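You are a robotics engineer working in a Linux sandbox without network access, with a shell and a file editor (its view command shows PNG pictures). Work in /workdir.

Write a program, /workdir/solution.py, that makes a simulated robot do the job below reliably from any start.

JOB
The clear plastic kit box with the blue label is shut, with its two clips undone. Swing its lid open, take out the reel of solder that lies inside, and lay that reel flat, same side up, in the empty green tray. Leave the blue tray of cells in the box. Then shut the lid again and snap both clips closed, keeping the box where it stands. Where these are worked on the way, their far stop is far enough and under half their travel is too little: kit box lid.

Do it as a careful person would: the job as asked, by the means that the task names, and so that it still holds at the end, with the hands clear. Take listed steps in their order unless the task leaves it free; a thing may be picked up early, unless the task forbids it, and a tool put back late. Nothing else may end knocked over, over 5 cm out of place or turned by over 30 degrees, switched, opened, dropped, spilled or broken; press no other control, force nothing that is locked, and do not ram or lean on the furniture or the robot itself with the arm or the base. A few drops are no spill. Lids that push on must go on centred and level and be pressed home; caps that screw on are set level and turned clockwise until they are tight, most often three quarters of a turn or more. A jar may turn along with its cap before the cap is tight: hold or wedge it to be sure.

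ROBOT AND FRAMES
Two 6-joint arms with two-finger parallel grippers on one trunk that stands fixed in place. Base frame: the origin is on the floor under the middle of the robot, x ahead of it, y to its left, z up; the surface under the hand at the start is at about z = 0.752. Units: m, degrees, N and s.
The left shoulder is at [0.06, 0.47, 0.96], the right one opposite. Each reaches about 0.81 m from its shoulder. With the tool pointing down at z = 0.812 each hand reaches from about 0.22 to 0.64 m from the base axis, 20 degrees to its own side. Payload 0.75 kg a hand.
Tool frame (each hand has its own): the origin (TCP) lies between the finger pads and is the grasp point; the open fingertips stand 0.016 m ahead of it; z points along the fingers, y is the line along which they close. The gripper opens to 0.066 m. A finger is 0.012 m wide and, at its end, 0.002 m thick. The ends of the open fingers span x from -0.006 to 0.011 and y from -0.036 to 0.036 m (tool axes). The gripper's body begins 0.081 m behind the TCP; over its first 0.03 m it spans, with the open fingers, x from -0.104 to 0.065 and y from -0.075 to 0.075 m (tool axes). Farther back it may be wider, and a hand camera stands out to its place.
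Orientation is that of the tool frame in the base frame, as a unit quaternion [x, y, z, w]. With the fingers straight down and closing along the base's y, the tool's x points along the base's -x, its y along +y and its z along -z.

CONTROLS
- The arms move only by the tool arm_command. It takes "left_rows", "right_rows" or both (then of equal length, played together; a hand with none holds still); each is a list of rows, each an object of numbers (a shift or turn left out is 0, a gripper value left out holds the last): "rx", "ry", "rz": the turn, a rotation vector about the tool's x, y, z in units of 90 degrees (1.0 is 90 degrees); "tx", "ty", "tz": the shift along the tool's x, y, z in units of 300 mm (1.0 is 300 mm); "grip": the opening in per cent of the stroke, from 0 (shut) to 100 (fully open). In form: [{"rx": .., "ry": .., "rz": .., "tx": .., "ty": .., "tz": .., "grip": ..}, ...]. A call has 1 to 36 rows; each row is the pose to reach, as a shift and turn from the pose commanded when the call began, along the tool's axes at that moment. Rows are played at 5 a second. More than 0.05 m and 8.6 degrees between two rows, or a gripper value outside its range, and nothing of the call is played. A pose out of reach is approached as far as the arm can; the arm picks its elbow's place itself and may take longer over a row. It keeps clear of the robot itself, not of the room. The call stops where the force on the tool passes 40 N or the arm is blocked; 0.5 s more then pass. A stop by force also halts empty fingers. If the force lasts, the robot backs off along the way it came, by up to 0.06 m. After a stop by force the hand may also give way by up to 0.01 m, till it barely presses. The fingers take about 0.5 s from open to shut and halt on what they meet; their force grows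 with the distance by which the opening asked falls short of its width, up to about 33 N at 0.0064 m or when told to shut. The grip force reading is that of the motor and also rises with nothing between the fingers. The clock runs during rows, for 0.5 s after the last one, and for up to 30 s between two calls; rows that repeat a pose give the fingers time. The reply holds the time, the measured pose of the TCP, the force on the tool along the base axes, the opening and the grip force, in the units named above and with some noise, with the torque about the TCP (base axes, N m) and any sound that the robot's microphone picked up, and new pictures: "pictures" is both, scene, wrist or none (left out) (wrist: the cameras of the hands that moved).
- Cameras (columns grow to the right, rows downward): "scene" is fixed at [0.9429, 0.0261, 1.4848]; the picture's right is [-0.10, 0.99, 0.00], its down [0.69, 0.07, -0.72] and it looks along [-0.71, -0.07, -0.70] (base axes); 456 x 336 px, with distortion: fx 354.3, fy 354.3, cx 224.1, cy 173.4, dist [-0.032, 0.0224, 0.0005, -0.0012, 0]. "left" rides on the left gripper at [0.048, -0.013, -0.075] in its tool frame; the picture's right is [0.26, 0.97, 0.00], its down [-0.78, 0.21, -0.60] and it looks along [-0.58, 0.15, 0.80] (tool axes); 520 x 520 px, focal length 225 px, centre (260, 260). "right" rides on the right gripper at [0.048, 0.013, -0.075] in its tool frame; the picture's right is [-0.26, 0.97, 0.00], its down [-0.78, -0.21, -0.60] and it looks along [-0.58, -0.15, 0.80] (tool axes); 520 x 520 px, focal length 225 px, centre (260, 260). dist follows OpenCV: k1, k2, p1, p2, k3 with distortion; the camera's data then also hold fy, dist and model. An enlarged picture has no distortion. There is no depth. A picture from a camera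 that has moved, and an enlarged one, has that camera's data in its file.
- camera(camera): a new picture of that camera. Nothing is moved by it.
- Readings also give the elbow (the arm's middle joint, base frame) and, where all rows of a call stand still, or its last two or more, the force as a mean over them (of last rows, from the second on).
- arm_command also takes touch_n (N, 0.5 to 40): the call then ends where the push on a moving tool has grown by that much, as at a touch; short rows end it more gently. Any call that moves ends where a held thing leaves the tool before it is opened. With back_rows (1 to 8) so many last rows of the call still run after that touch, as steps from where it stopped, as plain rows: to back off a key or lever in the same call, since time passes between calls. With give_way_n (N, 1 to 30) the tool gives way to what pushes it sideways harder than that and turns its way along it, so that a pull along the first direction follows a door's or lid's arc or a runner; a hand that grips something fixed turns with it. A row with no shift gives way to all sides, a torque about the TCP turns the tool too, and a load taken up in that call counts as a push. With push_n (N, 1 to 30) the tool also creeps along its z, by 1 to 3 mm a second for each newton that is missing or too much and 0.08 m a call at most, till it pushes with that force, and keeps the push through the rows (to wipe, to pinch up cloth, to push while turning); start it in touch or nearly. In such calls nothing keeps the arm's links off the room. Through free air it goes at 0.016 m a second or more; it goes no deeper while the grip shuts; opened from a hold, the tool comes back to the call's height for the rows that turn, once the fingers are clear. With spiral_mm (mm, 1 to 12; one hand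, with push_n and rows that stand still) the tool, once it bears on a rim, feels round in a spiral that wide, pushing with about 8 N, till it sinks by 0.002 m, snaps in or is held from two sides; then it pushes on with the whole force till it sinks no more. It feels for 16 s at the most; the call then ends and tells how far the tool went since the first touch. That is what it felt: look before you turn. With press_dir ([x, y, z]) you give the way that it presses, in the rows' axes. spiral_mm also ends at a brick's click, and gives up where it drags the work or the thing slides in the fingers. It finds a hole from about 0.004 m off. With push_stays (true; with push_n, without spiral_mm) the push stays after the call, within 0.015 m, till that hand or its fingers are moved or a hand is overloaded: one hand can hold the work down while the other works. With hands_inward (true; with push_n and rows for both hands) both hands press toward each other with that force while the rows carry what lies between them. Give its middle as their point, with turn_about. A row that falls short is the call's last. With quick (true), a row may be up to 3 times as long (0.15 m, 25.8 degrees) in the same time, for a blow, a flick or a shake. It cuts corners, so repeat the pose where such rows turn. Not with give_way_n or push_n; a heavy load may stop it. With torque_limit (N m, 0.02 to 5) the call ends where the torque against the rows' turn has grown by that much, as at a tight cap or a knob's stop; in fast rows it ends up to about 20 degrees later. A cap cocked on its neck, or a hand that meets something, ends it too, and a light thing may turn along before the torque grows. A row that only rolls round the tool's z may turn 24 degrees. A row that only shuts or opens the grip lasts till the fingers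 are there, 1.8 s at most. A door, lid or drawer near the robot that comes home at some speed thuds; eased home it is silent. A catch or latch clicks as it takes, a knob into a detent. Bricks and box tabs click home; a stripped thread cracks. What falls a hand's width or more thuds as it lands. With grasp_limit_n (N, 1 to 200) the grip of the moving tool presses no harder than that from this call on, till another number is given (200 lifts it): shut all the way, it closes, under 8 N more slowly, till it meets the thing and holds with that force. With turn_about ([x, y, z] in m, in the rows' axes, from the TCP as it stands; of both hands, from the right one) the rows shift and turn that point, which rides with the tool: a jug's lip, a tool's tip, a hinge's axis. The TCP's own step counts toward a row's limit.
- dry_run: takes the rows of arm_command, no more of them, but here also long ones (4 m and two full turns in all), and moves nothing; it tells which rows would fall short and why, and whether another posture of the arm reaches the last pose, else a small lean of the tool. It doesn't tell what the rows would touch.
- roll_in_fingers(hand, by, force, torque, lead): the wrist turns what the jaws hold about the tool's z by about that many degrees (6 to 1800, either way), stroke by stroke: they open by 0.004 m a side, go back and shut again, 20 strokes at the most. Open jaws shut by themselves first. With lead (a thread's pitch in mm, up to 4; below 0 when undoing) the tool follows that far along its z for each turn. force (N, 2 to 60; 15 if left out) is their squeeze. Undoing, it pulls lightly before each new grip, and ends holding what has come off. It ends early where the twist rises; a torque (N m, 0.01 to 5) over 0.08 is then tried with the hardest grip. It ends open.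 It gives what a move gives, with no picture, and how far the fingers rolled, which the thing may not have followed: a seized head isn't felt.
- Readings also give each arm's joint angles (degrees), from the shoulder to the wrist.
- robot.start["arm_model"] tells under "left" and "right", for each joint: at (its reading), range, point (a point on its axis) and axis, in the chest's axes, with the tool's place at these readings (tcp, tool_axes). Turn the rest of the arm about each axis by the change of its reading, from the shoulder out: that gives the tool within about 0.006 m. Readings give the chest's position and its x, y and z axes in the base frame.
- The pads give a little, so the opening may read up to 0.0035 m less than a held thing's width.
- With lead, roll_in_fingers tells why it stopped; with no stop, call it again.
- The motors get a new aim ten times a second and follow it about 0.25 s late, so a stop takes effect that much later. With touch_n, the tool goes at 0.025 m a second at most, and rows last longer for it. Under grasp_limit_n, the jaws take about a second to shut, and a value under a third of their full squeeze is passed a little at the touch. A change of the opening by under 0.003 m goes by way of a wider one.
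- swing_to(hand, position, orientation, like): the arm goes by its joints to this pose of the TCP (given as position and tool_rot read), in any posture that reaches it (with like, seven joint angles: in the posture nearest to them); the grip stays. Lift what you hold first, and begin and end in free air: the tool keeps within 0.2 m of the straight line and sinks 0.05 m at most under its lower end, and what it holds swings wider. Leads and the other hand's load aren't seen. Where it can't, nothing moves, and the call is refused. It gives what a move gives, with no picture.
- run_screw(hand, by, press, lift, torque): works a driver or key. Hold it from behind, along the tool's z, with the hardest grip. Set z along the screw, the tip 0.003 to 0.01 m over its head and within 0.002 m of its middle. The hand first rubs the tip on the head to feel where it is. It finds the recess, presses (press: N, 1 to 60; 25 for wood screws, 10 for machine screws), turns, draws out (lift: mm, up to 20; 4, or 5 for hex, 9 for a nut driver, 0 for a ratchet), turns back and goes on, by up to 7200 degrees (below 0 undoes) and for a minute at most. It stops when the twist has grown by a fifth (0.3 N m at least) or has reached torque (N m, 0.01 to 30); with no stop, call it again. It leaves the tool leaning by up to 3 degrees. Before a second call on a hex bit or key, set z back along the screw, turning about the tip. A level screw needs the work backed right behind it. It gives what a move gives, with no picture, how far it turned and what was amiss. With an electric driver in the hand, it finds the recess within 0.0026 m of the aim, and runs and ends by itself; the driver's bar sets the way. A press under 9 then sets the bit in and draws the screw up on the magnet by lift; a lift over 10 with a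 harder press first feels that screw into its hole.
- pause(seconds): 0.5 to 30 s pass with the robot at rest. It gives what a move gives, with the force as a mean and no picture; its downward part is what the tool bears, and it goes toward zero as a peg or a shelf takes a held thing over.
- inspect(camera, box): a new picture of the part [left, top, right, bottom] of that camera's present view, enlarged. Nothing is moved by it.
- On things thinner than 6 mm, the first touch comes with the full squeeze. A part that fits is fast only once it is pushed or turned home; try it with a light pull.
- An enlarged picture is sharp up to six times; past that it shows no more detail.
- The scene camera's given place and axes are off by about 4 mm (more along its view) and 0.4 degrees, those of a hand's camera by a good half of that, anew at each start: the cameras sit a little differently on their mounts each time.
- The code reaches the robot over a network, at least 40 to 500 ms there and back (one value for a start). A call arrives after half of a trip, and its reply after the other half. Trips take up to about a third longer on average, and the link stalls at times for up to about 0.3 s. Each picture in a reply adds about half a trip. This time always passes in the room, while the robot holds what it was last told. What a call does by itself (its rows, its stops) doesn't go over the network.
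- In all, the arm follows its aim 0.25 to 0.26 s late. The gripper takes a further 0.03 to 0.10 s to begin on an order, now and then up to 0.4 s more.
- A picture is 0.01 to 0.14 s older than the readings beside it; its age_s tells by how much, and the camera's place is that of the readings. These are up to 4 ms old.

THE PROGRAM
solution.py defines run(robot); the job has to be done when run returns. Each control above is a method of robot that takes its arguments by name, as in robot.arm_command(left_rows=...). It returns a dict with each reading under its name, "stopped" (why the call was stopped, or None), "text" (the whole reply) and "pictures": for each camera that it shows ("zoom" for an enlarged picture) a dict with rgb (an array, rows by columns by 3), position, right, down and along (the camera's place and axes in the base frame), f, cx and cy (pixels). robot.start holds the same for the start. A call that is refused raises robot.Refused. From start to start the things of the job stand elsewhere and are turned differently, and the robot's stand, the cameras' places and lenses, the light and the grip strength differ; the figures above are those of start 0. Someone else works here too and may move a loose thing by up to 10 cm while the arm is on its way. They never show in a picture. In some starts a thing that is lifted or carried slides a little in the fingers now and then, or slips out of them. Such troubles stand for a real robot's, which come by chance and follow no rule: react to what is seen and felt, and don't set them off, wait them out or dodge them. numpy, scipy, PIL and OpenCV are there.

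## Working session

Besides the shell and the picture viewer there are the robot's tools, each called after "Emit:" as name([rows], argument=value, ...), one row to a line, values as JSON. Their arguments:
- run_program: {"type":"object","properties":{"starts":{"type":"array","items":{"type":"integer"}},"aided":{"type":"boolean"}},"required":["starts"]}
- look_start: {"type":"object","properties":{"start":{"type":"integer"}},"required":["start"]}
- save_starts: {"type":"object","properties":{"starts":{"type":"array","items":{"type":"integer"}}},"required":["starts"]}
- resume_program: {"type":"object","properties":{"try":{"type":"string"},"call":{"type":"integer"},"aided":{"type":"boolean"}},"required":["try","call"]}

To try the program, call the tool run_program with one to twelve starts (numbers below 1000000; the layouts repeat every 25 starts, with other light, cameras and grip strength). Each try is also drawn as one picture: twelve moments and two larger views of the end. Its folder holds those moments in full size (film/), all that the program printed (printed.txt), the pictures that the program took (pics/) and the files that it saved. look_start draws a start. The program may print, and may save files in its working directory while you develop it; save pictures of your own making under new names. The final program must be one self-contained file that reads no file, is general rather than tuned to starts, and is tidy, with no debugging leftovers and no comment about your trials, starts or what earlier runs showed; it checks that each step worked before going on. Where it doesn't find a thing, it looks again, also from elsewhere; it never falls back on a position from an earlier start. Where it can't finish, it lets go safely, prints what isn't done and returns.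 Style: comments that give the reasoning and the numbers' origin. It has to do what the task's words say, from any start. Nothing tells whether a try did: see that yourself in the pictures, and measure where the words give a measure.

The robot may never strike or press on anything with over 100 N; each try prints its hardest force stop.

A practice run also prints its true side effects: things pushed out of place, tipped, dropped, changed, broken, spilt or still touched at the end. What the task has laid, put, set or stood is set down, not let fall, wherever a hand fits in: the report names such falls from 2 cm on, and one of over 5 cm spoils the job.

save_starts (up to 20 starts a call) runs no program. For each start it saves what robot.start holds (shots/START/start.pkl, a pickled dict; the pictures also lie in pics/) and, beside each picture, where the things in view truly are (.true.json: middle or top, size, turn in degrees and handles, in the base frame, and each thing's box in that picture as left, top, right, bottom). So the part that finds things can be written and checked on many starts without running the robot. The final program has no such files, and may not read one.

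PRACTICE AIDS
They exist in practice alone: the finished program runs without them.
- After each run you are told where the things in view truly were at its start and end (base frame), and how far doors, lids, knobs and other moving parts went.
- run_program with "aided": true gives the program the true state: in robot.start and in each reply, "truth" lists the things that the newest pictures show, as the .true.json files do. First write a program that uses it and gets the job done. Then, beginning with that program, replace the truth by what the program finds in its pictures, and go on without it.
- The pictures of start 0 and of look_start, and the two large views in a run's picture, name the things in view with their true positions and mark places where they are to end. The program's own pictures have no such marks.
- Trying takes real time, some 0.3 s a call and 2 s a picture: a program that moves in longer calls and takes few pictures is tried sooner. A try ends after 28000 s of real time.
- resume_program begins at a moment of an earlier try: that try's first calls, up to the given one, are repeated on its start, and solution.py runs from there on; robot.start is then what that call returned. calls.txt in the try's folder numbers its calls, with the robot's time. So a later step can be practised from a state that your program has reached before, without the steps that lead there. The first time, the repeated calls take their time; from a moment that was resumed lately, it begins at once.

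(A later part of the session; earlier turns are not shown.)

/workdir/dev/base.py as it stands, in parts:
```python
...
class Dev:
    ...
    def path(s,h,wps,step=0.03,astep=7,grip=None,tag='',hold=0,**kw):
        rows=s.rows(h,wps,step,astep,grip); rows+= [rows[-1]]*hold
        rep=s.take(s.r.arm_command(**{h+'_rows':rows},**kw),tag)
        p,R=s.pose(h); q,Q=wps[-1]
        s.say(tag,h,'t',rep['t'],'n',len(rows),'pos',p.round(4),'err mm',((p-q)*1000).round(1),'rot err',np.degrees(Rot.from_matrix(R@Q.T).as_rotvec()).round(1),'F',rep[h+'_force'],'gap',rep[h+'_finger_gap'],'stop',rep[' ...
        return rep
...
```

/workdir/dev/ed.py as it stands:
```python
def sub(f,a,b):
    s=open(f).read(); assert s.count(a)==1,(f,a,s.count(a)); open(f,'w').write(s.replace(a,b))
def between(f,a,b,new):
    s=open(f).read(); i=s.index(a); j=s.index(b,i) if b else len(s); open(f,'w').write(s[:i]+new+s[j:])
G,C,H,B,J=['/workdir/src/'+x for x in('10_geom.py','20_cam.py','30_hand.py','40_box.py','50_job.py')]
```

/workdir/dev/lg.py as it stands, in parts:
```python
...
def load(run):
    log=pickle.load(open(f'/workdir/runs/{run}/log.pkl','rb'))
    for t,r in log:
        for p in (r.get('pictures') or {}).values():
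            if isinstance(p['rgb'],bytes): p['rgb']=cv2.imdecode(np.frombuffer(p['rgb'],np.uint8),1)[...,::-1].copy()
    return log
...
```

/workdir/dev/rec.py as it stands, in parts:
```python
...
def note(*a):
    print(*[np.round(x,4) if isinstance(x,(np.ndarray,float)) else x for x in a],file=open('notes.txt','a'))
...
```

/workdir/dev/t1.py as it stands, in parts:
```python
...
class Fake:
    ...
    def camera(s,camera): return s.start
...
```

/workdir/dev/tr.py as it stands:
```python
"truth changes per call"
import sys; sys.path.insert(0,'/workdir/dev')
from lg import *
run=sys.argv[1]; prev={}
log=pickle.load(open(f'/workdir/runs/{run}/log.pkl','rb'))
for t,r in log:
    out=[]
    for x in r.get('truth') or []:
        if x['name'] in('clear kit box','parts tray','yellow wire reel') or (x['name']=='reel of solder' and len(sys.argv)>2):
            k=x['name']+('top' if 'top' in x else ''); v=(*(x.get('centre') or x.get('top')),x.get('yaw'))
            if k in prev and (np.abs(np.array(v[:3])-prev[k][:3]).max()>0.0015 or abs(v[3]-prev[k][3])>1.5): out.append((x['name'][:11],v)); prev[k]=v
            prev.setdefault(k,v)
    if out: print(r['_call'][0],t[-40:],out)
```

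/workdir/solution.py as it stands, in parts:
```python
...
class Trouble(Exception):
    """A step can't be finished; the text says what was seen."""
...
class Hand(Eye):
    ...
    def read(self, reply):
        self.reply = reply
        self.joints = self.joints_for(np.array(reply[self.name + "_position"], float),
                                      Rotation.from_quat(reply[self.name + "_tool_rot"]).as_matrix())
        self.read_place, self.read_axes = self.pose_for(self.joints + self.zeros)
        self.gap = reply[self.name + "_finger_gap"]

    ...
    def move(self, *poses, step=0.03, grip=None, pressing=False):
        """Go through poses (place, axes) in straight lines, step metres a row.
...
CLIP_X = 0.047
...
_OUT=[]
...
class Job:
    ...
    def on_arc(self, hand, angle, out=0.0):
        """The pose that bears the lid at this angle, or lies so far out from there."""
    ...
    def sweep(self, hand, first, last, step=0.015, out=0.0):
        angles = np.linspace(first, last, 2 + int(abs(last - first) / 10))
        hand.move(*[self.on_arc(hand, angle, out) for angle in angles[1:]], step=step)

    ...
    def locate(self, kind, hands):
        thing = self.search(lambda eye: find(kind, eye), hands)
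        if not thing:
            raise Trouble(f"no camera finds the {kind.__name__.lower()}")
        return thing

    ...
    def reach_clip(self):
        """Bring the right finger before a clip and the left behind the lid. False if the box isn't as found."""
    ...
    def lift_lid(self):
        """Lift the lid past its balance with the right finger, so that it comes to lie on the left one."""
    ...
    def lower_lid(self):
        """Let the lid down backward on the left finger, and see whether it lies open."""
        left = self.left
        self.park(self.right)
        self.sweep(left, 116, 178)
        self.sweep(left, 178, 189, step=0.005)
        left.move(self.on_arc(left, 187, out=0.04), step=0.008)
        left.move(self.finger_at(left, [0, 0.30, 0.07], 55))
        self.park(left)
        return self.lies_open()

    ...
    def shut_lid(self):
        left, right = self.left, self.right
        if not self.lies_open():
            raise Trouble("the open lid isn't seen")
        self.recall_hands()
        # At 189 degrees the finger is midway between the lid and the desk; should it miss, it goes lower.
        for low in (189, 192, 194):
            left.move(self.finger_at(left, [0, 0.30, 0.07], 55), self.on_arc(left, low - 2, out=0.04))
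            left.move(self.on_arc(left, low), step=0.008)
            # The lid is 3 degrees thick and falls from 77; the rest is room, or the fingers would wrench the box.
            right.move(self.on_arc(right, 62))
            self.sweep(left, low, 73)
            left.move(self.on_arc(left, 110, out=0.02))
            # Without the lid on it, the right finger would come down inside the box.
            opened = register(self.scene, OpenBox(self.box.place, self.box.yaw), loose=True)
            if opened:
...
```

```bash
cd /workdir; python3 dev/tr.py 032_start31 | head -4; python3 dev/tr.py 033_start31 | head -4; sed -n '/#2[0-7] /p' runs/033_start31/notes.txt | cut -c1-190; sed -n '/#2[0-7] /p' runs/032_start31/notes.txt | cut -c1-190; du -sh runs
```

```text
28 open_lid/_low/sweep/move [('clear kit b', (0.326, -0.059, 0.769, 3.0))]
116 open_lid/_low/sweep/move [('clear kit b', (0.325, -0.061, 0.769, 3.0))]
209 open_lid/_low/sweep/move [('clear kit b', (0.324, -0.063, 0.769, 3.0))]
290 open_lid/_low/sweep/move [('clear kit b', (0.323, -0.065, 0.769, 3.0))]
28 open_lid/_low/sweep/move [('clear kit b', (0.326, -0.058, 0.769, 2.0))]
82 open_lid/_low/sweep/move [('clear kit b', (0.325, -0.06, 0.769, 2.0))]
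172 open_lid/_low/sweep/move [('clear kit b', (0.324, -0.062, 0.769, 2.0))]
258 open_lid/_low/sweep/move [('clear kit b', (0.324, -0.064, 0.769, 2.0))]
  #20 open_lid/lift_lid/move r t 26.3 n 10 [0.2951, -0.1373, 0.8385] F [6.5, 6.5, -11.7] gap 0.066 q [138 122  63 -80] [5.4, 80.0, 80.0]
  #21 open_lid/lift_lid/sweep/move r t 31.4 n 21 [0.2947, 0.0528, 0.9905] F [-7.3, -11.9, 2.0] gap 0.066 q [110 136  49 -61] [100.5, 80.0, 80.0]
  #22 open_lid/lift_lid/move r t 34.4 n 11 [0.294, 0.0779, 1.002] F [-7.4, -13.5, 1.5] gap 0.066 q [104 135  46 -58] [111.7, 80.0, 80.0]
  #23 open_lid/lift_lid/move r t 36.6 n 7 [0.2935, -0.0512, 1.0308] F [9.2, 11.4, -4.3] gap 0.066 q [127 126  57 -56] [111.7, 80.0, 80.0]
  #24 open_lid/_low/park/move r t 39.2 n 9 [0.3308, -0.2627, 0.9845] F [-0.5, 1.5, -9.5] gap 0.066 q [129  57  61 -18] [111.9, 80.0, 80.0]
  #26 open_lid/_low/move l t 41.2 n 2 [0.3298, 0.1214, 0.9707] F [-9.0, 6.3, 12.0] gap 0.0644 q [129 112  72 -60] [112.9, 80.0, 80.0]
  #27 open_lid/_low/move l t 42.5 n 2 [0.3312, 0.1219, 0.9695] F [0.7, 5.3, 19.3] gap 0.0637 q [130 113  72 -60] [113.4, 80.0, 80.0]
  #20 open_lid/lift_lid/move r t 26.3 n 10 [0.2954, -0.1382, 0.8381] F [6.5, 7.1, -13.2] gap 0.066 q [138 122  63 -80] [5.2, 80.0, 80.0]
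  #21 open_lid/lift_lid/sweep/move r t 31.3 n 21 [0.2947, 0.0526, 0.991] F [-7.5, -12.6, 2.5] gap 0.066 q [110 136  50 -61] [106.8, 80.0, 80.0]
  #22 open_lid/lift_lid/move r t 34.3 n 11 [0.2945, 0.0782, 1.0035] F [-7.8, -13.3, 1.7] gap 0.066 q [104 136  46 -58] [111.8, 80.0, 80.0]
  #23 open_lid/lift_lid/move r t 36.5 n 7 [0.2937, -0.0513, 1.0305] F [9.2, 11.4, -4.5] gap 0.066 q [127 126  57 -56] [111.8, 80.0, 80.0]
  #24 open_lid/_low/park/move r t 39.1 n 9 [0.3295, -0.2633, 0.9836] F [-0.6, 1.6, -9.6] gap 0.066 q [130  57  61 -18] [111.8, 80.0, 80.0]
  #26 open_lid/_low/move l t 41.2 n 2 [0.3309, 0.1209, 0.971] F [-9.2, 6.2, 11.5] gap 0.0645 q [129 113  72 -60] [112.7, 80.0, 80.0]
  #27 open_lid/_low/move l t 42.7 n 3 [0.3311, 0.122, 0.9694] F [2.0, 4.8, 18.8] gap 0.0636 q [130 113  72 -60] [113.5, 80.0, 80.0]
1.5G	runs
```

```bash
cd /workdir && rm -rf runs/032* runs/033*/log.pkl && cat > dev/e53.py <<'E'
import sys; sys.path.insert(0,'/workdir/dev')
from ed import *
between(J,"        # The right finger goes under a clip","        y, z = radius","""        # The right finger goes under a clip, which reaches from 163 to 177 mm from the hinge: deeper
        # in, it would catch on the lid's skirt. The left bears the lid's top between the clips, well
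        # inside its edge, on which the tip could catch; only near the desk is there no room for that.
        x, radius = (0.0, np.interp(angle, [150, 175], [0.140, 0.152])) if hand is self.left else (-CLIP_X, 0.168)
        radius += out
""")
E
python3 dev/e53.py; cat > dev/hook7.py <<'E'
# lid lands on the left finger at several radii; then the finger slides 6 mm inward
def _open(self):
    left,right=self.left,self.right; self.box=self.locate(Box,(left,right)); self.reach_clip(); base=Job.on_arc
    for k,off in enumerate((0,0.012,0.016,0,0.004,0.008,0.018)):
        self.on_arc=lambda h,a,out=0.0: base(self,h,a,out+(off if h is left else 0))
        left.move(self.on_arc(left,135),self.on_arc(left,116))
        if k==0: self.lift_lid()
        else:
            self.sweep(right,40,102); right.move(self.on_arc(right,106,out=0.004),self.on_arc(right,108,out=0.014),step=0.003); right.move(self.on_arc(right,100,out=0.03),self.on_arc(right,70,out=0.04))
        self.robot.camera(camera='scene'); left.move(self.on_arc(left,116,out=-0.008),step=0.004)
        T={t['name']:t for t in left.reply['truth']}
        print(off,'gap',left.gap,'F',left.reply['left_force'],T['kit box lid']['now'],T['clear kit box']['centre'])
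        self.on_arc=lambda h,a,out=0.0: base(self,h,a,out)
        left.move(self.on_arc(left,125)); right.move(self.on_arc(right,62)); self.sweep(left,125,73); left.move(self.on_arc(left,110,out=0.02)); self.sweep(right,62,40)
    raise Trouble('test')
Job.open_lid=_open; Job.let_go=lambda s,h:None
E
cat src/*.py dev/rec.py dev/hook7.py > solution.py; python3 -c "import solution"
```

```text
(no output)
```

Emit:
run_program(starts=[31,30], aided=true)

```text
start 31: the program ran to its end; ended at 190 s after 97 calls; force stops 0; side effects: none; picture: runs/034_start31/film.png
truly, at the start (base frame, m): kit box lid middle [0.324, -0.042, 0.791], turned to -0.0 degrees (shut 0.0, open 186.0); reel of solder middle [0.36, -0.05, 0.766], turned -90.0 degrees; parts tray top [0.618, -0.05, 0.754], turned -151.0 degrees; left kit box clip middle [0.278, -0.133, 0.786], turned to 80.0 degrees (shut 0.0, open 80.0); yellow wire reel middle [0.33, 0.1, 0.763], turned -90.0 degrees; fresh alkaline cell middle [0.275, -0.008, 0.761], turned 0.0 degrees; clear kit box middle [0.325, -0.041, 0.769], turned 0.0 degrees; fresh alkaline cell middle [0.275, -0.025, 0.761], turned 0.0 degrees; fresh alkaline cell middle [0.275, -0.042, 0.761], turned 0.0 degrees; fresh alkaline cell middle [0.275, -0.059, 0.761], turned 0.0 degrees; tray of fresh cells middle [0.275, -0.05, 0.76], turned 0.0 degrees; fresh alkaline cell middle [0.275, -0.076, 0.761], turned 0.0 degrees; fresh alkaline cell middle [0.275, -0.093, 0.761], turned 0.0 degrees; parts tray middle [0.618, -0.05, 0.764], turned -151.0 degrees; sealed controller board pack middle [0.486, -0.309, 0.76], turned 0.0 degrees; sealed button pack middle [0.602, -0.154, 0.755], turned 0.0 degrees
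truly, at the end (base frame, m): kit box lid middle [0.325, 0.124, 0.777], turned to 181.5 degrees (shut 0.0, open 186.0); reel of solder middle [0.36, -0.049, 0.766], turned -90.0 degrees; parts tray top [0.618, -0.05, 0.754], turned -151.0 degrees; left kit box clip middle [0.278, 0.216, 0.779], turned to 80.0 degrees (shut 0.0, open 80.0); fresh alkaline cell middle [0.275, -0.092, 0.761], turned 0.0 degrees; fresh alkaline cell middle [0.275, -0.075, 0.761], turned 0.0 degrees; fresh alkaline cell middle [0.275, -0.058, 0.761], turned 0.0 degrees; fresh alkaline cell middle [0.275, -0.041, 0.761], turned 0.0 degrees; tray of fresh cells middle [0.275, -0.049, 0.76], turned 0.0 degrees; clear kit box middle [0.325, -0.041, 0.769], turned 0.0 degrees; fresh alkaline cell middle [0.275, -0.024, 0.761], turned 0.0 degrees; fresh alkaline cell middle [0.275, -0.006, 0.761], turned 0.0 degrees; yellow wire reel middle [0.33, 0.1, 0.763], turned -90.0 degrees; sealed controller board pack middle [0.486, -0.309, 0.76], turned 0.0 degrees; sealed button pack middle [0.602, -0.154, 0.755], turned 0.0 degrees; ultrasonic sensor middle [0.496, -0.359, 0.759], turned -103.0 degrees
truly, parts that move: kit box lid turns from 0 (shut) to 186 (open) degrees: -0 at the start, -0 to 181.5 on the way, 181.5 at the end; left kit box clip turns from 0 (shut) to 80 (open) degrees: 80 at the start, 80 to 80 on the way, 80 at the end; right kit box clip turns from 0 (shut) to 80 (open) degrees: 80 at the start, 80 to 80 on the way, 80 at the end
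0 gap 0.0659 F [-5.8, 6.0, 4.9] 112.3 [0.325, -0.041, 0.769]
0.012 gap 0.0659 F [1.4, -1.9, 6.6] 113.5 [0.325, -0.041, 0.769]
0.016 gap 0.0659 F [-9.1, 5.9, 4.6] 181.5 [0.325, -0.041, 0.769]
0 gap 0.0659 F [-8.7, 6.0, 7.4] 181.5 [0.325, -0.041, 0.769]
0.004 gap 0.0659 F [3.1, -0.5, 6.6] 181.5 [0.325, -0.041, 0.769]
0.008 gap 0.0659 F [-8.1, 4.6, 5.5] 181.5 [0.325, -0.041, 0.769]
0.018 gap 0.0659 F [-7.7, 6.1, 5.4] 181.5 [0.325, -0.041, 0.769]
Stopped: test. Not done: open the lid, lay the reel in the tray, shut the lid, snap the clips.

start 30: the program ran to its end; ended at 168 s after 96 calls; force stops 0; side effects: none; picture: runs/034_start30/film.png
truly, at the start (base frame, m): kit box lid middle [0.324, -0.042, 0.791], turned to -0.0 degrees (shut 0.0, open 186.0); reel of solder middle [0.36, -0.05, 0.766], turned -90.0 degrees; parts tray top [0.543, -0.021, 0.754], turned -103.0 degrees; right kit box clip middle [0.372, -0.133, 0.787], turned to 80.0 degrees (shut 0.0, open 80.0); left kit box clip middle [0.278, -0.133, 0.786], turned to 80.0 degrees (shut 0.0, open 80.0); fresh alkaline cell middle [0.275, -0.008, 0.761], turned 0.0 degrees; yellow wire reel middle [0.33, 0.1, 0.763], turned -90.0 degrees; fresh alkaline cell middle [0.275, -0.025, 0.761], turned 0.0 degrees; fresh alkaline cell middle [0.275, -0.042, 0.761], turned 0.0 degrees; clear kit box middle [0.325, -0.041, 0.769], turned 0.0 degrees; fresh alkaline cell middle [0.275, -0.059, 0.761], turned 0.0 degrees; tray of fresh cells middle [0.275, -0.05, 0.76], turned 0.0 degrees; fresh alkaline cell middle [0.275, -0.076, 0.761], turned 0.0 degrees; fresh alkaline cell middle [0.275, -0.093, 0.761], turned 0.0 degrees; sealed controller board pack middle [0.486, -0.309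, 0.76], turned 0.0 degrees; sealed character display pack middle [0.429, -0.414, 0.761], turned 0.0 degrees
truly, at the end (base frame, m): kit box lid middle [0.325, 0.124, 0.777], turned to 181.5 degrees (shut 0.0, open 186.0); reel of solder middle [0.359, -0.05, 0.766], turned -90.0 degrees; parts tray top [0.543, -0.021, 0.754], turned -103.0 degrees; left kit box clip middle [0.278, 0.216, 0.779], turned to 80.0 degrees (shut 0.0, open 80.0); fresh alkaline cell middle [0.274, -0.093, 0.761], turned 0.0 degrees; fresh alkaline cell middle [0.274, -0.076, 0.761], turned 0.0 degrees; fresh alkaline cell middle [0.274, -0.059, 0.761], turned 0.0 degrees; fresh alkaline cell middle [0.274, -0.041, 0.761], turned 0.0 degrees; tray of fresh cells middle [0.274, -0.05, 0.76], turned 0.0 degrees; clear kit box middle [0.325, -0.041, 0.769], turned 0.0 degrees; fresh alkaline cell middle [0.274, -0.024, 0.761], turned 0.0 degrees; fresh alkaline cell middle [0.274, -0.007, 0.761], turned 0.0 degrees; yellow wire reel middle [0.33, 0.1, 0.763], turned -90.0 degrees; parts tray middle [0.543, -0.021, 0.764], turned -103.0 degrees; sealed controller board pack middle [0.486, -0.309, 0.76], turned 0.0 degrees; sealed button pack middle [0.602, -0.154, 0.755], turned 0.0 degrees
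truly, parts that move: kit box lid turns from 0 (shut) to 186 (open) degrees: -0 at the start, -0 to 181.5 on the way, 181.5 at the end; right kit box clip turns from 0 (shut) to 80 (open) degrees: 80 at the start, 79.9 to 80 on the way, 80 at the end; left kit box clip turns from 0 (shut) to 80 (open) degrees: 80 at the start, 80 to 80 on the way, 80 at the end
0 gap 0.0659 F [-8.9, 6.2, 5.1] 113.3 [0.325, -0.041, 0.769]
0.012 gap 0.0659 F [-3.0, 2.5, 6.0] 113.4 [0.325, -0.041, 0.769]
0.016 gap 0.0659 F [-7.4, 6.6, 5.4] 113.7 [0.325, -0.042, 0.769]
0 gap 0.0659 F [-7.8, 6.5, 5.7] 113.0 [0.325, -0.042, 0.769]
0.004 gap 0.0659 F [-4.1, 1.4, 6.6] 113.6 [0.325, -0.042, 0.769]
0.008 gap 0.0659 F [-6.3, 5.6, 5.3] 113.8 [0.325, -0.042, 0.769]
0.018 gap 0.0659 F [3.7, -0.6, 6.0] 181.5 [0.325, -0.041, 0.769]
Stopped: test. Not done: open the lid, lay the reel in the tray, shut the lid, snap the clips.
```

```bash
cd /workdir && cat > dev/e54.py <<'E'
import sys; sys.path.insert(0,'/workdir/dev')
from ed import *
between(J,"        # The right finger goes under a clip","        y, z = radius","""        # The right finger goes under a clip, which reaches from 163 to 177 mm from the hinge: deeper
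        # in, it would catch on the lid's skirt. The left bears the lid's top between the clips, 2 cm
        # inside its edge, on which the tip could catch or off which it could slip.
        x, radius = (0.0, 0.140 + out) if hand is self.left else (-CLIP_X, 0.168 + out)
""")
sub(J,"self.sweep(left, 178, 189, step=0.005)\n        left.move(self.on_arc(left, 187, out=0.04), step=0.008)","self.sweep(left, 178, 190, step=0.005)\n        left.move(self.on_arc(left, 187, out=0.052), step=0.008)")
sub(J,"At 189 degrees the finger","At 190 degrees the finger")
sub(J,"for low in (189, 192, 194):","for low in (190, 193, 195):")
sub(J,"self.on_arc(left, low - 2, out=0.04))","self.on_arc(left, low - 3, out=0.052))")
E
python3 dev/e54.py; cat src/*.py dev/rec.py > solution.py; cat >> solution.py <<'E'
_uc=Job.undone_clips
def _uc2(self):
    o=_uc(self); note('OUT',1000*_OUT[0]); return o
Job.undone_clips=_uc2
E
python3 -c "import solution"; cat > dev/sum.py <<'E'
"compact outcome of aided runs"
import sys; sys.path.insert(0,'/workdir/dev')
from lg import *
for d in sorted(glob.glob('/workdir/runs/'+sys.argv[1]+'*')):
    log=pickle.load(open(d+'/log.pkl','rb')); T={}; T0={}
    for t,r in log:
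        for x in r.get('truth') or []:
            if 'centre' in x: T[x['name']]=x; T0.setdefault(x['name'],x)
    c=lambda D,n: np.array(D[n]['centre']) if n in D else np.full(3,np.nan)
    H=[(r['_call'][0],t.split('/')[0],str(r['heard'])[:30]) for t,r in log[1:] if r.get('heard') and not('click' in str(r['heard']) and 'snap' in t)]
    S=[(r['_call'][0],t[-25:]) for t,r in log[1:] if r.get('stopped')]
    print(d.split('/')[-1],'n',len(log),'box',np.round(1000*(c(T,'clear kit box')-c(T0,'clear kit box'))[:2]),'reel',np.round(1000*(c(T,'reel of solder')-c(T,'parts tray'))),'tray',np.round(1000*(c(T,'parts tray')-c(T0,'parts tray'))[:2]),[T[k]['now'] for k in sorted(T) if 'kit box ' in k],H,S,open(d+'/printed.txt').read()[:100])
E
```

```text
(no output)
```

Emit:
run_program(starts=[31,32,33,34,35,36,37,38], aided=true)

```text
start 31: the program ran to its end; ended at 187 s after 116 calls; force stops 0; side effects: none; picture: runs/035_start31/film.png
truly, at the start (base frame, m): kit box lid middle [0.324, -0.042, 0.791], turned to -0.0 degrees (shut 0.0, open 186.0); reel of solder middle [0.36, -0.05, 0.766], turned -90.0 degrees; parts tray top [0.618, -0.05, 0.754], turned -151.0 degrees; left kit box clip middle [0.278, -0.133, 0.786], turned to 80.0 degrees (shut 0.0, open 80.0); yellow wire reel middle [0.33, 0.1, 0.763], turned -90.0 degrees; fresh alkaline cell middle [0.275, -0.008, 0.761], turned 0.0 degrees; clear kit box middle [0.325, -0.041, 0.769], turned 0.0 degrees; fresh alkaline cell middle [0.275, -0.025, 0.761], turned 0.0 degrees; fresh alkaline cell middle [0.275, -0.042, 0.761], turned 0.0 degrees; fresh alkaline cell middle [0.275, -0.059, 0.761], turned 0.0 degrees; tray of fresh cells middle [0.275, -0.05, 0.76], turned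 0.0 degrees; fresh alkaline cell middle [0.275, -0.076, 0.761], turned 0.0 degrees; fresh alkaline cell middle [0.275, -0.093, 0.761], turned 0.0 degrees; parts tray middle [0.618, -0.05, 0.764], turned -151.0 degrees; sealed controller board pack middle [0.486, -0.309, 0.76], turned 0.0 degrees; sealed button pack middle [0.602, -0.154, 0.755], turned 0.0 degrees
truly, at the end (base frame, m): kit box lid middle [0.325, -0.043, 0.791], turned to -0.0 degrees (shut 0.0, open 186.0); reel of solder middle [0.616, -0.047, 0.767], turned -139.0 degrees; parts tray top [0.618, -0.05, 0.754], turned -151.0 degrees; right kit box clip middle [0.372, -0.127, 0.781], turned to -0.0 degrees (shut 0.0, open 80.0); left kit box clip middle [0.278, -0.127, 0.779], turned to -0.0 degrees (shut 0.0, open 80.0); yellow wire reel middle [0.33, 0.1, 0.763], turned -90.0 degrees; sealed controller board pack middle [0.486, -0.309, 0.76], turned 0.0 degrees; fresh alkaline cell middle [0.275, -0.094, 0.761], turned 0.0 degrees; fresh alkaline cell middle [0.275, -0.077, 0.761], turned 0.0 degrees; sealed character display pack middle [0.429, -0.414, 0.761], turned 0.0 degrees; fresh alkaline cell middle [0.275, -0.009, 0.761], turned 0.0 degrees; ultrasonic sensor middle [0.496, -0.359, 0.759], turned -103.0 degrees; fresh alkaline cell middle [0.275, -0.06, 0.761], turned 0.0 degrees; fresh alkaline cell middle [0.275, -0.026, 0.761], turned 0.0 degrees; clear kit box middle [0.325, -0.043, 0.769], turned 0.0 degrees; sealed diode pack middle [0.503, -0.399, 0.758], turned 0.0 degrees
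truly, parts that move: kit box lid turns from 0 (shut) to 186 (open) degrees: -0 at the start, -0 to 181.5 on the way, -0 at the end; left kit box clip turns from 0 (shut) to 80 (open) degrees: 80 at the start, -0 to 80 on the way, -0 at the end; right kit box clip turns from 0 (shut) to 80 (open) degrees: 80 at the start, -0 to 80 on the way, -0 at the end; ctrl key slides from 0 (shut) to 4 (open) mm: -0 at the start, -0 to -0 on the way, -0 at the end; fn key slides from 0 (shut) to 4 (open) mm: -0 at the start, -0 to -0 on the way, -0 at the end; alt key slides from 0 (shut) to 4 (open) mm: -0 at the start, -0 to -0 on the way, -0 at the end; shift key slides from 0 (shut) to 4 (open) mm: -0 at the start, -0 to -0 on the way, -0 at the end; z key slides from 0 (shut) to 4 (open) mm: -0 at the start, -0 to -0 on the way, -0 at the end

start 32: the program ran to its end; ended at 149 s after 110 calls; force stops 0; side effects: none; picture: runs/035_start32/film.png
truly, at the start (base frame, m): kit box lid middle [0.374, -0.042, 0.791], turned to -0.0 degrees (shut 0.0, open 186.0); reel of solder middle [0.41, -0.05, 0.766], turned -90.0 degrees; parts tray top [0.593, -0.028, 0.754], turned 131.0 degrees; fresh alkaline cell middle [0.325, -0.008, 0.761], turned 0.0 degrees; fresh alkaline cell middle [0.325, -0.025, 0.761], turned 0.0 degrees; fresh alkaline cell middle [0.325, -0.042, 0.761], turned 0.0 degrees; fresh alkaline cell middle [0.325, -0.059, 0.761], turned 0.0 degrees; yellow wire reel middle [0.38, 0.1, 0.763], turned -90.0 degrees; tray of fresh cells middle [0.325, -0.05, 0.76], turned 0.0 degrees; fresh alkaline cell middle [0.325, -0.093, 0.761], turned 0.0 degrees; clear kit box middle [0.375, -0.041, 0.769], turned 0.0 degrees;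 fresh alkaline cell middle [0.325, -0.076, 0.761], turned 0.0 degrees; sealed controller board pack middle [0.536, -0.309, 0.76], turned 0.0 degrees; sealed character display pack middle [0.479, -0.414, 0.761], turned 0.0 degrees
truly, at the end (base frame, m): kit box lid middle [0.375, -0.042, 0.791], turned to -0.0 degrees (shut 0.0, open 186.0); reel of solder middle [0.593, -0.029, 0.767], turned -125.0 degrees; parts tray top [0.593, -0.028, 0.754], turned 131.0 degrees; right kit box clip middle [0.422, -0.126, 0.781], turned to 0.1 degrees (shut 0.0, open 80.0); left kit box clip middle [0.328, -0.126, 0.779], turned to -0.0 degrees (shut 0.0, open 80.0); yellow wire reel middle [0.38, 0.1, 0.763], turned -90.0 degrees; sealed controller board pack middle [0.536, -0.309, 0.76], turned 0.0 degrees; fresh alkaline cell middle [0.325, -0.092, 0.761], turned 0.0 degrees; sealed character display pack middle [0.479, -0.414, 0.761], turned 0.0 degrees; fresh alkaline cell middle [0.325, -0.075, 0.761], turned 0.0 degrees; ultrasonic sensor middle [0.546, -0.359, 0.759], turned -103.0 degrees; fresh alkaline cell middle [0.325, -0.007, 0.761], turned 0.0 degrees; fresh alkaline cell middle [0.325, -0.058, 0.761], turned 0.0 degrees; sealed diode pack middle [0.553, -0.399, 0.758], turned 0.0 degrees; fresh alkaline cell middle [0.325, -0.024, 0.761], turned 0.0 degrees; clear kit box middle [0.375, -0.041, 0.769], turned 0.0 degrees
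truly, parts that move: kit box lid turns from 0 (shut) to 186 (open) degrees: -0 at the start, -0 to 181.5 on the way, -0 at the end; right kit box clip turns from 0 (shut) to 80 (open) degrees: 80 at the start, 0.1 to 80 on the way, 0.1 at the end; left kit box clip turns from 0 (shut) to 80 (open) degrees: 80 at the start, -0 to 80 on the way, -0 at the end; ctrl key slides from 0 (shut) to 4 (open) mm: -0 at the start, -0 to -0 on the way, -0 at the end; fn key slides from 0 (shut) to 4 (open) mm: -0 at the start, -0 to -0 on the way, -0 at the end; shift key slides from 0 (shut) to 4 (open) mm: -0 at the start, -0 to -0 on the way, -0 at the end; alt key slides from 0 (shut) to 4 (open) mm: -0 at the start, -0 to -0 on the way, -0 at the end; caps key slides from 0 (shut) to 4 (open) mm: -0 at the start, -0 to -0 on the way, -0 at the end

start 33: the program ran to its end; ended at 182 s after 116 calls; force stops 0; side effects: none; picture: runs/035_start33/film.png
truly, at the start (base frame, m): kit box lid middle [0.324, -0.092, 0.791], turned to -0.0 degrees (shut 0.0, open 186.0); reel of solder middle [0.36, -0.1, 0.766], turned -90.0 degrees; parts tray top [0.555, -0.023, 0.754], turned -138.0 degrees; right kit box clip middle [0.371, -0.183, 0.787], turned to 80.0 degrees (shut 0.0, open 80.0); left kit box clip middle [0.277, -0.183, 0.786], turned to 80.0 degrees (shut 0.0, open 80.0); yellow wire reel middle [0.33, 0.05, 0.763], turned -90.0 degrees; fresh alkaline cell middle [0.275, -0.058, 0.761], turned 0.0 degrees; fresh alkaline cell middle [0.275, -0.075, 0.761], turned 0.0 degrees; fresh alkaline cell middle [0.275, -0.092, 0.761], turned 0.0 degrees; clear kit box middle [0.325, -0.092, 0.769], turned 0.0 degrees; fresh alkaline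 cell middle [0.275, -0.109, 0.761], turned 0.0 degrees; tray of fresh cells middle [0.275, -0.1, 0.76], turned 0.0 degrees; fresh alkaline cell middle [0.275, -0.126, 0.761], turned 0.0 degrees; fresh alkaline cell middle [0.275, -0.143, 0.761], turned 0.0 degrees; parts tray middle [0.555, -0.023, 0.764], turned -138.0 degrees; sealed controller board pack middle [0.486, -0.359, 0.76], turned 0.0 degrees
truly, at the end (base frame, m): kit box lid middle [0.325, -0.093, 0.791], turned to -0.0 degrees (shut 0.0, open 186.0); reel of solder middle [0.555, -0.024, 0.767], turned -130.0 degrees; parts tray top [0.555, -0.023, 0.754], turned -138.0 degrees; right kit box clip middle [0.372, -0.177, 0.781], turned to 0.1 degrees (shut 0.0, open 80.0); left kit box clip middle [0.278, -0.177, 0.779], turned to 0.0 degrees (shut 0.0, open 80.0); yellow wire reel middle [0.33, 0.05, 0.763], turned -90.0 degrees; sealed controller board pack middle [0.486, -0.359, 0.76], turned 0.0 degrees; fresh alkaline cell middle [0.275, -0.144, 0.761], turned 0.0 degrees; sealed character display pack middle [0.429, -0.465, 0.761], turned 0.0 degrees; fresh alkaline cell middle [0.275, -0.059, 0.761], turned 0.0 degrees; fresh alkaline cell middle [0.275, -0.127, 0.761], turned 0.0 degrees; ultrasonic sensor middle [0.496, -0.409, 0.759], turned -103.0 degrees; fresh alkaline cell middle [0.275, -0.076, 0.761], turned 0.0 degrees; fresh alkaline cell middle [0.275, -0.11, 0.761], turned 0.0 degrees; sealed diode pack middle [0.503, -0.449, 0.758], turned 0.0 degrees; clear kit box middle [0.325, -0.093, 0.769], turned 0.0 degrees
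truly, parts that move: kit box lid turns from 0 (shut) to 186 (open) degrees: -0 at the start, -0 to 181.5 on the way, -0 at the end; right kit box clip turns from 0 (shut) to 80 (open) degrees: 80 at the start, 0.1 to 80 on the way, 0.1 at the end; left kit box clip turns from 0 (shut) to 80 (open) degrees: 80 at the start, 0 to 80 on the way, 0 at the end; ctrl key slides from 0 (shut) to 4 (open) mm: -0 at the start, -0 to -0 on the way, -0 at the end; fn key slides from 0 (shut) to 4 (open) mm: -0 at the start, -0 to -0 on the way, -0 at the end; shift key slides from 0 (shut) to 4 (open) mm: -0 at the start, -0 to -0 on the way, -0 at the end; alt key slides from 0 (shut) to 4 (open) mm: -0 at the start, -0 to -0 on the way, -0 at the end; caps key slides from 0 (shut) to 4 (open) mm: -0 at the start, -0 to -0 on the way, -0 at the end

start 34: the program ran to its end; ended at 157 s after 110 calls; force stops 0; side effects: none; picture: runs/035_start34/film.png
truly, at the start (base frame, m): kit box lid middle [0.374, 0.008, 0.791], turned to -0.0 degrees (shut 0.0, open 186.0); reel of solder middle [0.41, 0.0, 0.766], turned -90.0 degrees; parts tray top [0.579, 0.035, 0.754], turned -77.0 degrees; left kit box clip middle [0.328, -0.083, 0.786], turned to 80.0 degrees (shut 0.0, open 80.0); yellow wire reel middle [0.38, 0.15, 0.763], turned -90.0 degrees; fresh alkaline cell middle [0.325, 0.042, 0.761], turned 0.0 degrees; fresh alkaline cell middle [0.325, 0.025, 0.761], turned 0.0 degrees; fresh alkaline cell middle [0.325, 0.008, 0.761], turned 0.0 degrees; clear kit box middle [0.375, 0.008, 0.769], turned 0.0 degrees; fresh alkaline cell middle [0.325, -0.009, 0.761], turned 0.0 degrees; tray of fresh cells middle [0.325, 0.0, 0.76], turned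 0.0 degrees; fresh alkaline cell middle [0.325, -0.026, 0.761], turned 0.0 degrees; fresh alkaline cell middle [0.325, -0.043, 0.761], turned 0.0 degrees; sealed controller board pack middle [0.536, -0.26, 0.76], turned 0.0 degrees; sealed character display pack middle [0.479, -0.365, 0.761], turned 0.0 degrees; ultrasonic sensor middle [0.546, -0.309, 0.759], turned -103.0 degrees
truly, at the end (base frame, m): kit box lid middle [0.375, 0.008, 0.791], turned to -0.0 degrees (shut 0.0, open 186.0); reel of solder middle [0.581, 0.035, 0.767], turned -94.0 degrees; parts tray top [0.579, 0.035, 0.754], turned -77.0 degrees; right kit box clip middle [0.422, -0.077, 0.781], turned to 0.1 degrees (shut 0.0, open 80.0); left kit box clip middle [0.328, -0.077, 0.779], turned to 0.0 degrees (shut 0.0, open 80.0); yellow wire reel middle [0.38, 0.15, 0.763], turned -90.0 degrees; sealed controller board pack middle [0.536, -0.26, 0.76], turned 0.0 degrees; fresh alkaline cell middle [0.325, -0.043, 0.761], turned 0.0 degrees; sealed character display pack middle [0.479, -0.365, 0.761], turned 0.0 degrees; fresh alkaline cell middle [0.325, -0.026, 0.761], turned 0.0 degrees; fresh alkaline cell middle [0.325, 0.042, 0.761], turned 0.0 degrees; ultrasonic sensor middle [0.546, -0.309, 0.759], turned -103.0 degrees; fresh alkaline cell middle [0.325, -0.009, 0.761], turned 0.0 degrees; fresh alkaline cell middle [0.325, 0.025, 0.761], turned 0.0 degrees; sealed diode pack middle [0.553, -0.349, 0.758], turned 0.0 degrees; clear kit box middle [0.375, 0.008, 0.769], turned 0.0 degrees
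truly, parts that move: kit box lid turns from 0 (shut) to 186 (open) degrees: -0 at the start, -0 to 181.5 on the way, -0 at the end; left kit box clip turns from 0 (shut) to 80 (open) degrees: 80 at the start, 0 to 80 on the way, 0 at the end; right kit box clip turns from 0 (shut) to 80 (open) degrees: 80 at the start, 0.1 to 80 on the way, 0.1 at the end; ctrl key slides from 0 (shut) to 4 (open) mm: -0 at the start, -0 to -0 on the way, -0 at the end; fn key slides from 0 (shut) to 4 (open) mm: -0 at the start, -0 to -0 on the way, -0 at the end; shift key slides from 0 (shut) to 4 (open) mm: -0 at the start, -0 to -0 on the way, -0 at the end; alt key slides from 0 (shut) to 4 (open) mm: -0 at the start, -0 to -0 on the way, -0 at the end; caps key slides from 0 (shut) to 4 (open) mm: -0 at the start, -0 to -0 on the way, -0 at the end

start 35: the program ran to its end; ended at 177 s after 109 calls; force stops 0; side effects: none; picture: runs/035_start35/film.png
truly, at the start (base frame, m): kit box lid middle [0.374, 0.008, 0.791], turned to -0.0 degrees (shut 0.0, open 186.0); reel of solder middle [0.41, 0.0, 0.766], turned -90.0 degrees; parts tray top [0.571, 0.001, 0.754], turned -48.0 degrees; right kit box clip middle [0.422, -0.083, 0.787], turned to 80.0 degrees (shut 0.0, open 80.0); left kit box clip middle [0.328, -0.083, 0.786], turned to 80.0 degrees (shut 0.0, open 80.0); fresh alkaline cell middle [0.325, 0.042, 0.761], turned 0.0 degrees; fresh alkaline cell middle [0.325, 0.025, 0.761], turned 0.0 degrees; yellow wire reel middle [0.38, 0.15, 0.763], turned -90.0 degrees; clear kit box middle [0.375, 0.008, 0.769], turned 0.0 degrees; fresh alkaline cell middle [0.325, 0.008, 0.761], turned 0.0 degrees; fresh alkaline cell middle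 [0.325, -0.009, 0.761], turned 0.0 degrees; tray of fresh cells middle [0.325, 0.0, 0.76], turned 0.0 degrees; fresh alkaline cell middle [0.325, -0.026, 0.761], turned 0.0 degrees; fresh alkaline cell middle [0.325, -0.043, 0.761], turned 0.0 degrees; sealed controller board pack middle [0.536, -0.26, 0.76], turned 0.0 degrees; sealed character display pack middle [0.479, -0.365, 0.761], turned 0.0 degrees
truly, at the end (base frame, m): kit box lid middle [0.375, 0.009, 0.791], turned to -0.0 degrees (shut 0.0, open 186.0); reel of solder middle [0.572, -0.002, 0.767], turned -100.0 degrees; parts tray top [0.571, 0.001, 0.754], turned -48.0 degrees; right kit box clip middle [0.422, -0.075, 0.781], turned to 0.0 degrees (shut 0.0, open 80.0); left kit box clip middle [0.328, -0.075, 0.779], turned to -0.0 degrees (shut 0.0, open 80.0); yellow wire reel middle [0.38, 0.15, 0.763], turned -90.0 degrees; sealed controller board pack middle [0.536, -0.26, 0.76], turned 0.0 degrees; fresh alkaline cell middle [0.325, -0.042, 0.761], turned 0.0 degrees; sealed character display pack middle [0.479, -0.365, 0.761], turned 0.0 degrees; fresh alkaline cell middle [0.325, -0.025, 0.761], turned 0.0 degrees; fresh alkaline cell middle [0.325, 0.043, 0.761], turned 0.0 degrees; ultrasonic sensor middle [0.546, -0.309, 0.759], turned -103.0 degrees; fresh alkaline cell middle [0.325, -0.008, 0.761], turned 0.0 degrees; fresh alkaline cell middle [0.325, 0.026, 0.761], turned 0.0 degrees; sealed diode pack middle [0.553, -0.349, 0.758], turned 0.0 degrees; clear kit box middle [0.375, 0.009, 0.769], turned 0.0 degrees
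truly, parts that move: kit box lid turns from 0 (shut) to 186 (open) degrees: -0 at the start, -0 to 181.5 on the way, -0 at the end; right kit box clip turns from 0 (shut) to 80 (open) degrees: 80 at the start, 0 to 80 on the way, 0 at the end; left kit box clip turns from 0 (shut) to 80 (open) degrees: 80 at the start, -0 to 80 on the way, -0 at the end; ctrl key slides from 0 (shut) to 4 (open) mm: -0 at the start, -0 to -0 on the way, -0 at the end; fn key slides from 0 (shut) to 4 (open) mm: -0 at the start, -0 to -0 on the way, -0 at the end; shift key slides from 0 (shut) to 4 (open) mm: -0 at the start, -0 to -0 on the way, -0 at the end; alt key slides from 0 (shut) to 4 (open) mm: -0 at the start, -0 to -0 on the way, -0 at the end; caps key slides from 0 (shut) to 4 (open) mm: -0 at the start, -0 to -0 on the way, -0 at the end

start 36: the program ran to its end; ended at 160 s after 114 calls; force stops 0; side effects: none; picture: runs/035_start36/film.png
truly, at the start (base frame, m): kit box lid middle [0.324, 0.108, 0.791], turned to -0.0 degrees (shut 0.0, open 186.0); reel of solder middle [0.36, 0.1, 0.766], turned -90.0 degrees; parts tray top [0.561, 0.154, 0.754], turned 159.0 degrees; right kit box clip middle [0.372, 0.017, 0.787], turned to 80.0 degrees (shut 0.0, open 80.0); left kit box clip middle [0.278, 0.017, 0.786], turned to 80.0 degrees (shut 0.0, open 80.0); yellow wire reel middle [0.33, 0.25, 0.763], turned -90.0 degrees; fresh alkaline cell middle [0.275, 0.057, 0.761], turned 0.0 degrees; sealed controller board pack middle [0.486, -0.159, 0.76], turned 0.0 degrees; fresh alkaline cell middle [0.275, 0.074, 0.761], turned 0.0 degrees; fresh alkaline cell middle [0.275, 0.091, 0.761], turned 0.0 degrees; clear kit box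 middle [0.325, 0.108, 0.769], turned 0.0 degrees; fresh alkaline cell middle [0.275, 0.142, 0.761], turned 0.0 degrees; parts tray middle [0.561, 0.154, 0.764], turned 159.0 degrees; tray of fresh cells middle [0.275, 0.1, 0.76], turned 0.0 degrees; ultrasonic sensor middle [0.496, -0.209, 0.759], turned -103.0 degrees; fresh alkaline cell middle [0.275, 0.108, 0.761], turned 0.0 degrees
truly, at the end (base frame, m): kit box lid middle [0.325, 0.108, 0.791], turned to -0.0 degrees (shut 0.0, open 186.0); reel of solder middle [0.56, 0.153, 0.767], turned -60.0 degrees; parts tray top [0.561, 0.154, 0.754], turned 159.0 degrees; right kit box clip middle [0.372, 0.024, 0.781], turned to 0.1 degrees (shut 0.0, open 80.0); left kit box clip middle [0.278, 0.024, 0.779], turned to -0.0 degrees (shut 0.0, open 80.0); yellow wire reel middle [0.33, 0.25, 0.763], turned -90.0 degrees; sealed controller board pack middle [0.486, -0.159, 0.76], turned 0.0 degrees; fresh alkaline cell middle [0.275, 0.057, 0.761], turned 0.0 degrees; sealed character display pack middle [0.429, -0.265, 0.761], turned 0.0 degrees; fresh alkaline cell middle [0.275, 0.074, 0.761], turned 0.0 degrees; fresh alkaline cell middle [0.275, 0.142, 0.761], turned 0.0 degrees; ultrasonic sensor middle [0.496, -0.209, 0.759], turned -103.0 degrees; fresh alkaline cell middle [0.275, 0.091, 0.761], turned 0.0 degrees; sealed diode pack middle [0.503, -0.249, 0.758], turned 0.0 degrees; clear kit box middle [0.325, 0.108, 0.769], turned 0.0 degrees; fresh alkaline cell middle [0.275, 0.125, 0.761], turned 0.0 degrees
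truly, parts that move: kit box lid turns from 0 (shut) to 186 (open) degrees: -0 at the start, -0 to 181.5 on the way, -0 at the end; right kit box clip turns from 0 (shut) to 80 (open) degrees: 80 at the start, 0.1 to 80 on the way, 0.1 at the end; left kit box clip turns from 0 (shut) to 80 (open) degrees: 80 at the start, -0 to 80 on the way, -0 at the end; ctrl key slides from 0 (shut) to 4 (open) mm: -0 at the start, -0 to -0 on the way, -0 at the end; fn key slides from 0 (shut) to 4 (open) mm: -0 at the start, -0 to -0 on the way, -0 at the end; shift key slides from 0 (shut) to 4 (open) mm: -0 at the start, -0 to -0 on the way, -0 at the end; caps key slides from 0 (shut) to 4 (open) mm: -0 at the start, -0 to -0 on the way, -0 at the end; alt key slides from 0 (shut) to 4 (open) mm: -0 at the start, -0 to -0 on the way, -0 at the end

start 37: the program ran to its end; ended at 182 s after 108 calls; force stops 0; side effects: none; picture: runs/035_start37/film.png
truly, at the start (base frame, m): kit box lid middle [0.424, 0.008, 0.791], turned to -0.0 degrees (shut 0.0, open 186.0); reel of solder middle [0.46, 0.0, 0.766], turned -90.0 degrees; parts tray top [0.629, 0.07, 0.754], turned -170.0 degrees; yellow wire reel middle [0.43, 0.15, 0.763], turned -90.0 degrees; fresh alkaline cell middle [0.375, 0.042, 0.761], turned 0.0 degrees; fresh alkaline cell middle [0.375, 0.025, 0.761], turned 0.0 degrees; fresh alkaline cell middle [0.375, -0.043, 0.761], turned 0.0 degrees; fresh alkaline cell middle [0.375, 0.008, 0.761], turned 0.0 degrees; fresh alkaline cell middle [0.375, -0.026, 0.761], turned 0.0 degrees; fresh alkaline cell middle [0.375, -0.009, 0.761], turned 0.0 degrees; tray of fresh cells middle [0.375, 0.0, 0.76], turned 0.0 degrees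; clear kit box middle [0.425, 0.009, 0.769], turned 0.0 degrees; sealed controller board pack middle [0.586, -0.259, 0.76], turned 0.0 degrees; sealed character display pack middle [0.529, -0.364, 0.761], turned 0.0 degrees; parts tray middle [0.629, 0.07, 0.764], turned -170.0 degrees; ultrasonic sensor middle [0.596, -0.309, 0.759], turned -103.0 degrees
truly, at the end (base frame, m): kit box lid middle [0.425, 0.007, 0.791], turned to -0.0 degrees (shut 0.0, open 186.0); reel of solder middle [0.637, 0.068, 0.767], turned -60.0 degrees; parts tray top [0.629, 0.07, 0.754], turned -170.0 degrees; right kit box clip middle [0.473, -0.077, 0.781], turned to -0.0 degrees (shut 0.0, open 80.0); left kit box clip middle [0.379, -0.077, 0.779], turned to -0.0 degrees (shut 0.0, open 80.0); yellow wire reel middle [0.43, 0.15, 0.763], turned -90.0 degrees; sealed controller board pack middle [0.586, -0.259, 0.76], turned 0.0 degrees; fresh alkaline cell middle [0.376, -0.044, 0.761], turned 0.0 degrees; sealed character display pack middle [0.529, -0.364, 0.761], turned 0.0 degrees; fresh alkaline cell middle [0.376, -0.027, 0.761], turned 0.0 degrees; fresh alkaline cell middle [0.375, 0.041, 0.761], turned 0.0 degrees; ultrasonic sensor middle [0.596, -0.309, 0.759], turned -103.0 degrees; fresh alkaline cell middle [0.376, -0.01, 0.761], turned 0.0 degrees; sealed diode pack middle [0.603, -0.349, 0.758], turned 0.0 degrees; fresh alkaline cell middle [0.375, 0.024, 0.761], turned 0.0 degrees; clear kit box middle [0.426, 0.007, 0.769], turned 0.0 degrees
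truly, parts that move: kit box lid turns from 0 (shut) to 186 (open) degrees: -0 at the start, -0 to 181.5 on the way, -0 at the end; right kit box clip turns from 0 (shut) to 80 (open) degrees: 80 at the start, -0 to 80 on the way, -0 at the end; left kit box clip turns from 0 (shut) to 80 (open) degrees: 80 at the start, -0 to 80 on the way, -0 at the end; ctrl key slides from 0 (shut) to 4 (open) mm: -0 at the start, -0 to -0 on the way, -0 at the end; fn key slides from 0 (shut) to 4 (open) mm: -0 at the start, -0 to -0 on the way, -0 at the end; shift key slides from 0 (shut) to 4 (open) mm: -0 at the start, -0 to -0 on the way, -0 at the end

start 38: the program ran to its end; ended at 176 s after 131 calls; force stops 0; side effects: none; picture: runs/035_start38/film.png
truly, at the start (base frame, m): kit box lid middle [0.424, -0.042, 0.791], turned to -0.0 degrees (shut 0.0, open 186.0); reel of solder middle [0.46, -0.05, 0.766], turned -90.0 degrees; parts tray top [0.602, -0.103, 0.754], turned 84.0 degrees; fresh alkaline cell middle [0.375, -0.008, 0.761], turned 0.0 degrees; fresh alkaline cell middle [0.375, -0.025, 0.761], turned 0.0 degrees; fresh alkaline cell middle [0.375, -0.042, 0.761], turned 0.0 degrees; fresh alkaline cell middle [0.375, -0.059, 0.761], turned 0.0 degrees; yellow wire reel middle [0.43, 0.1, 0.763], turned -90.0 degrees; tray of fresh cells middle [0.375, -0.05, 0.76], turned 0.0 degrees; fresh alkaline cell middle [0.375, -0.076, 0.761], turned 0.0 degrees; fresh alkaline cell middle [0.375, -0.093, 0.761], turned 0.0 degrees; clear kit box middle [0.425, -0.042, 0.769], turned 0.0 degrees; sealed controller board pack middle [0.586, -0.31, 0.76], turned 0.0 degrees
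truly, at the end (base frame, m): kit box lid middle [0.424, -0.043, 0.791], turned to -0.0 degrees (shut 0.0, open 186.0); reel of solder middle [0.599, -0.106, 0.767], turned -76.0 degrees; parts tray top [0.602, -0.103, 0.754], turned 84.0 degrees; right kit box clip middle [0.471, -0.127, 0.781], turned to 0.1 degrees (shut 0.0, open 80.0); left kit box clip middle [0.377, -0.127, 0.779], turned to 0.0 degrees (shut 0.0, open 80.0); yellow wire reel middle [0.43, 0.1, 0.763], turned -90.0 degrees; sealed controller board pack middle [0.586, -0.31, 0.76], turned 0.0 degrees; fresh alkaline cell middle [0.374, -0.094, 0.761], turned 0.0 degrees; sealed character display pack middle [0.529, -0.415, 0.761], turned 0.0 degrees; fresh alkaline cell middle [0.374, -0.077, 0.761], turned 0.0 degrees; fresh alkaline cell middle [0.374, -0.009, 0.761], turned 0.0 degrees; ultrasonic sensor middle [0.596, -0.359, 0.759], turned -103.0 degrees; fresh alkaline cell middle [0.374, -0.06, 0.761], turned 0.0 degrees; fresh alkaline cell middle [0.374, -0.026, 0.761], turned 0.0 degrees; clear kit box middle [0.424, -0.043, 0.769], turned 0.0 degrees; sealed diode pack middle [0.603, -0.399, 0.758], turned 0.0 degrees
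truly, parts that move: kit box lid turns from 0 (shut) to 186 (open) degrees: -0 at the start, -0 to 181.5 on the way, -0 at the end; right kit box clip turns from 0 (shut) to 80 (open) degrees: 80 at the start, 0.1 to 80 on the way, 0.1 at the end; left kit box clip turns from 0 (shut) to 80 (open) degrees: 80 at the start, 0 to 80 on the way, 0 at the end; ctrl key slides from 0 (shut) to 4 (open) mm: -0 at the start, -0 to -0 on the way, -0 at the end; fn key slides from 0 (shut) to 4 (open) mm: -0 at the start, -0 to -0 on the way, -0 at the end; alt key slides from 0 (shut) to 4 (open) mm: -0 at the start, -0 to -0 on the way, -0 at the end; shift key slides from 0 (shut) to 4 (open) mm: -0 at the start, -0 to -0 on the way, -0 at the end
```

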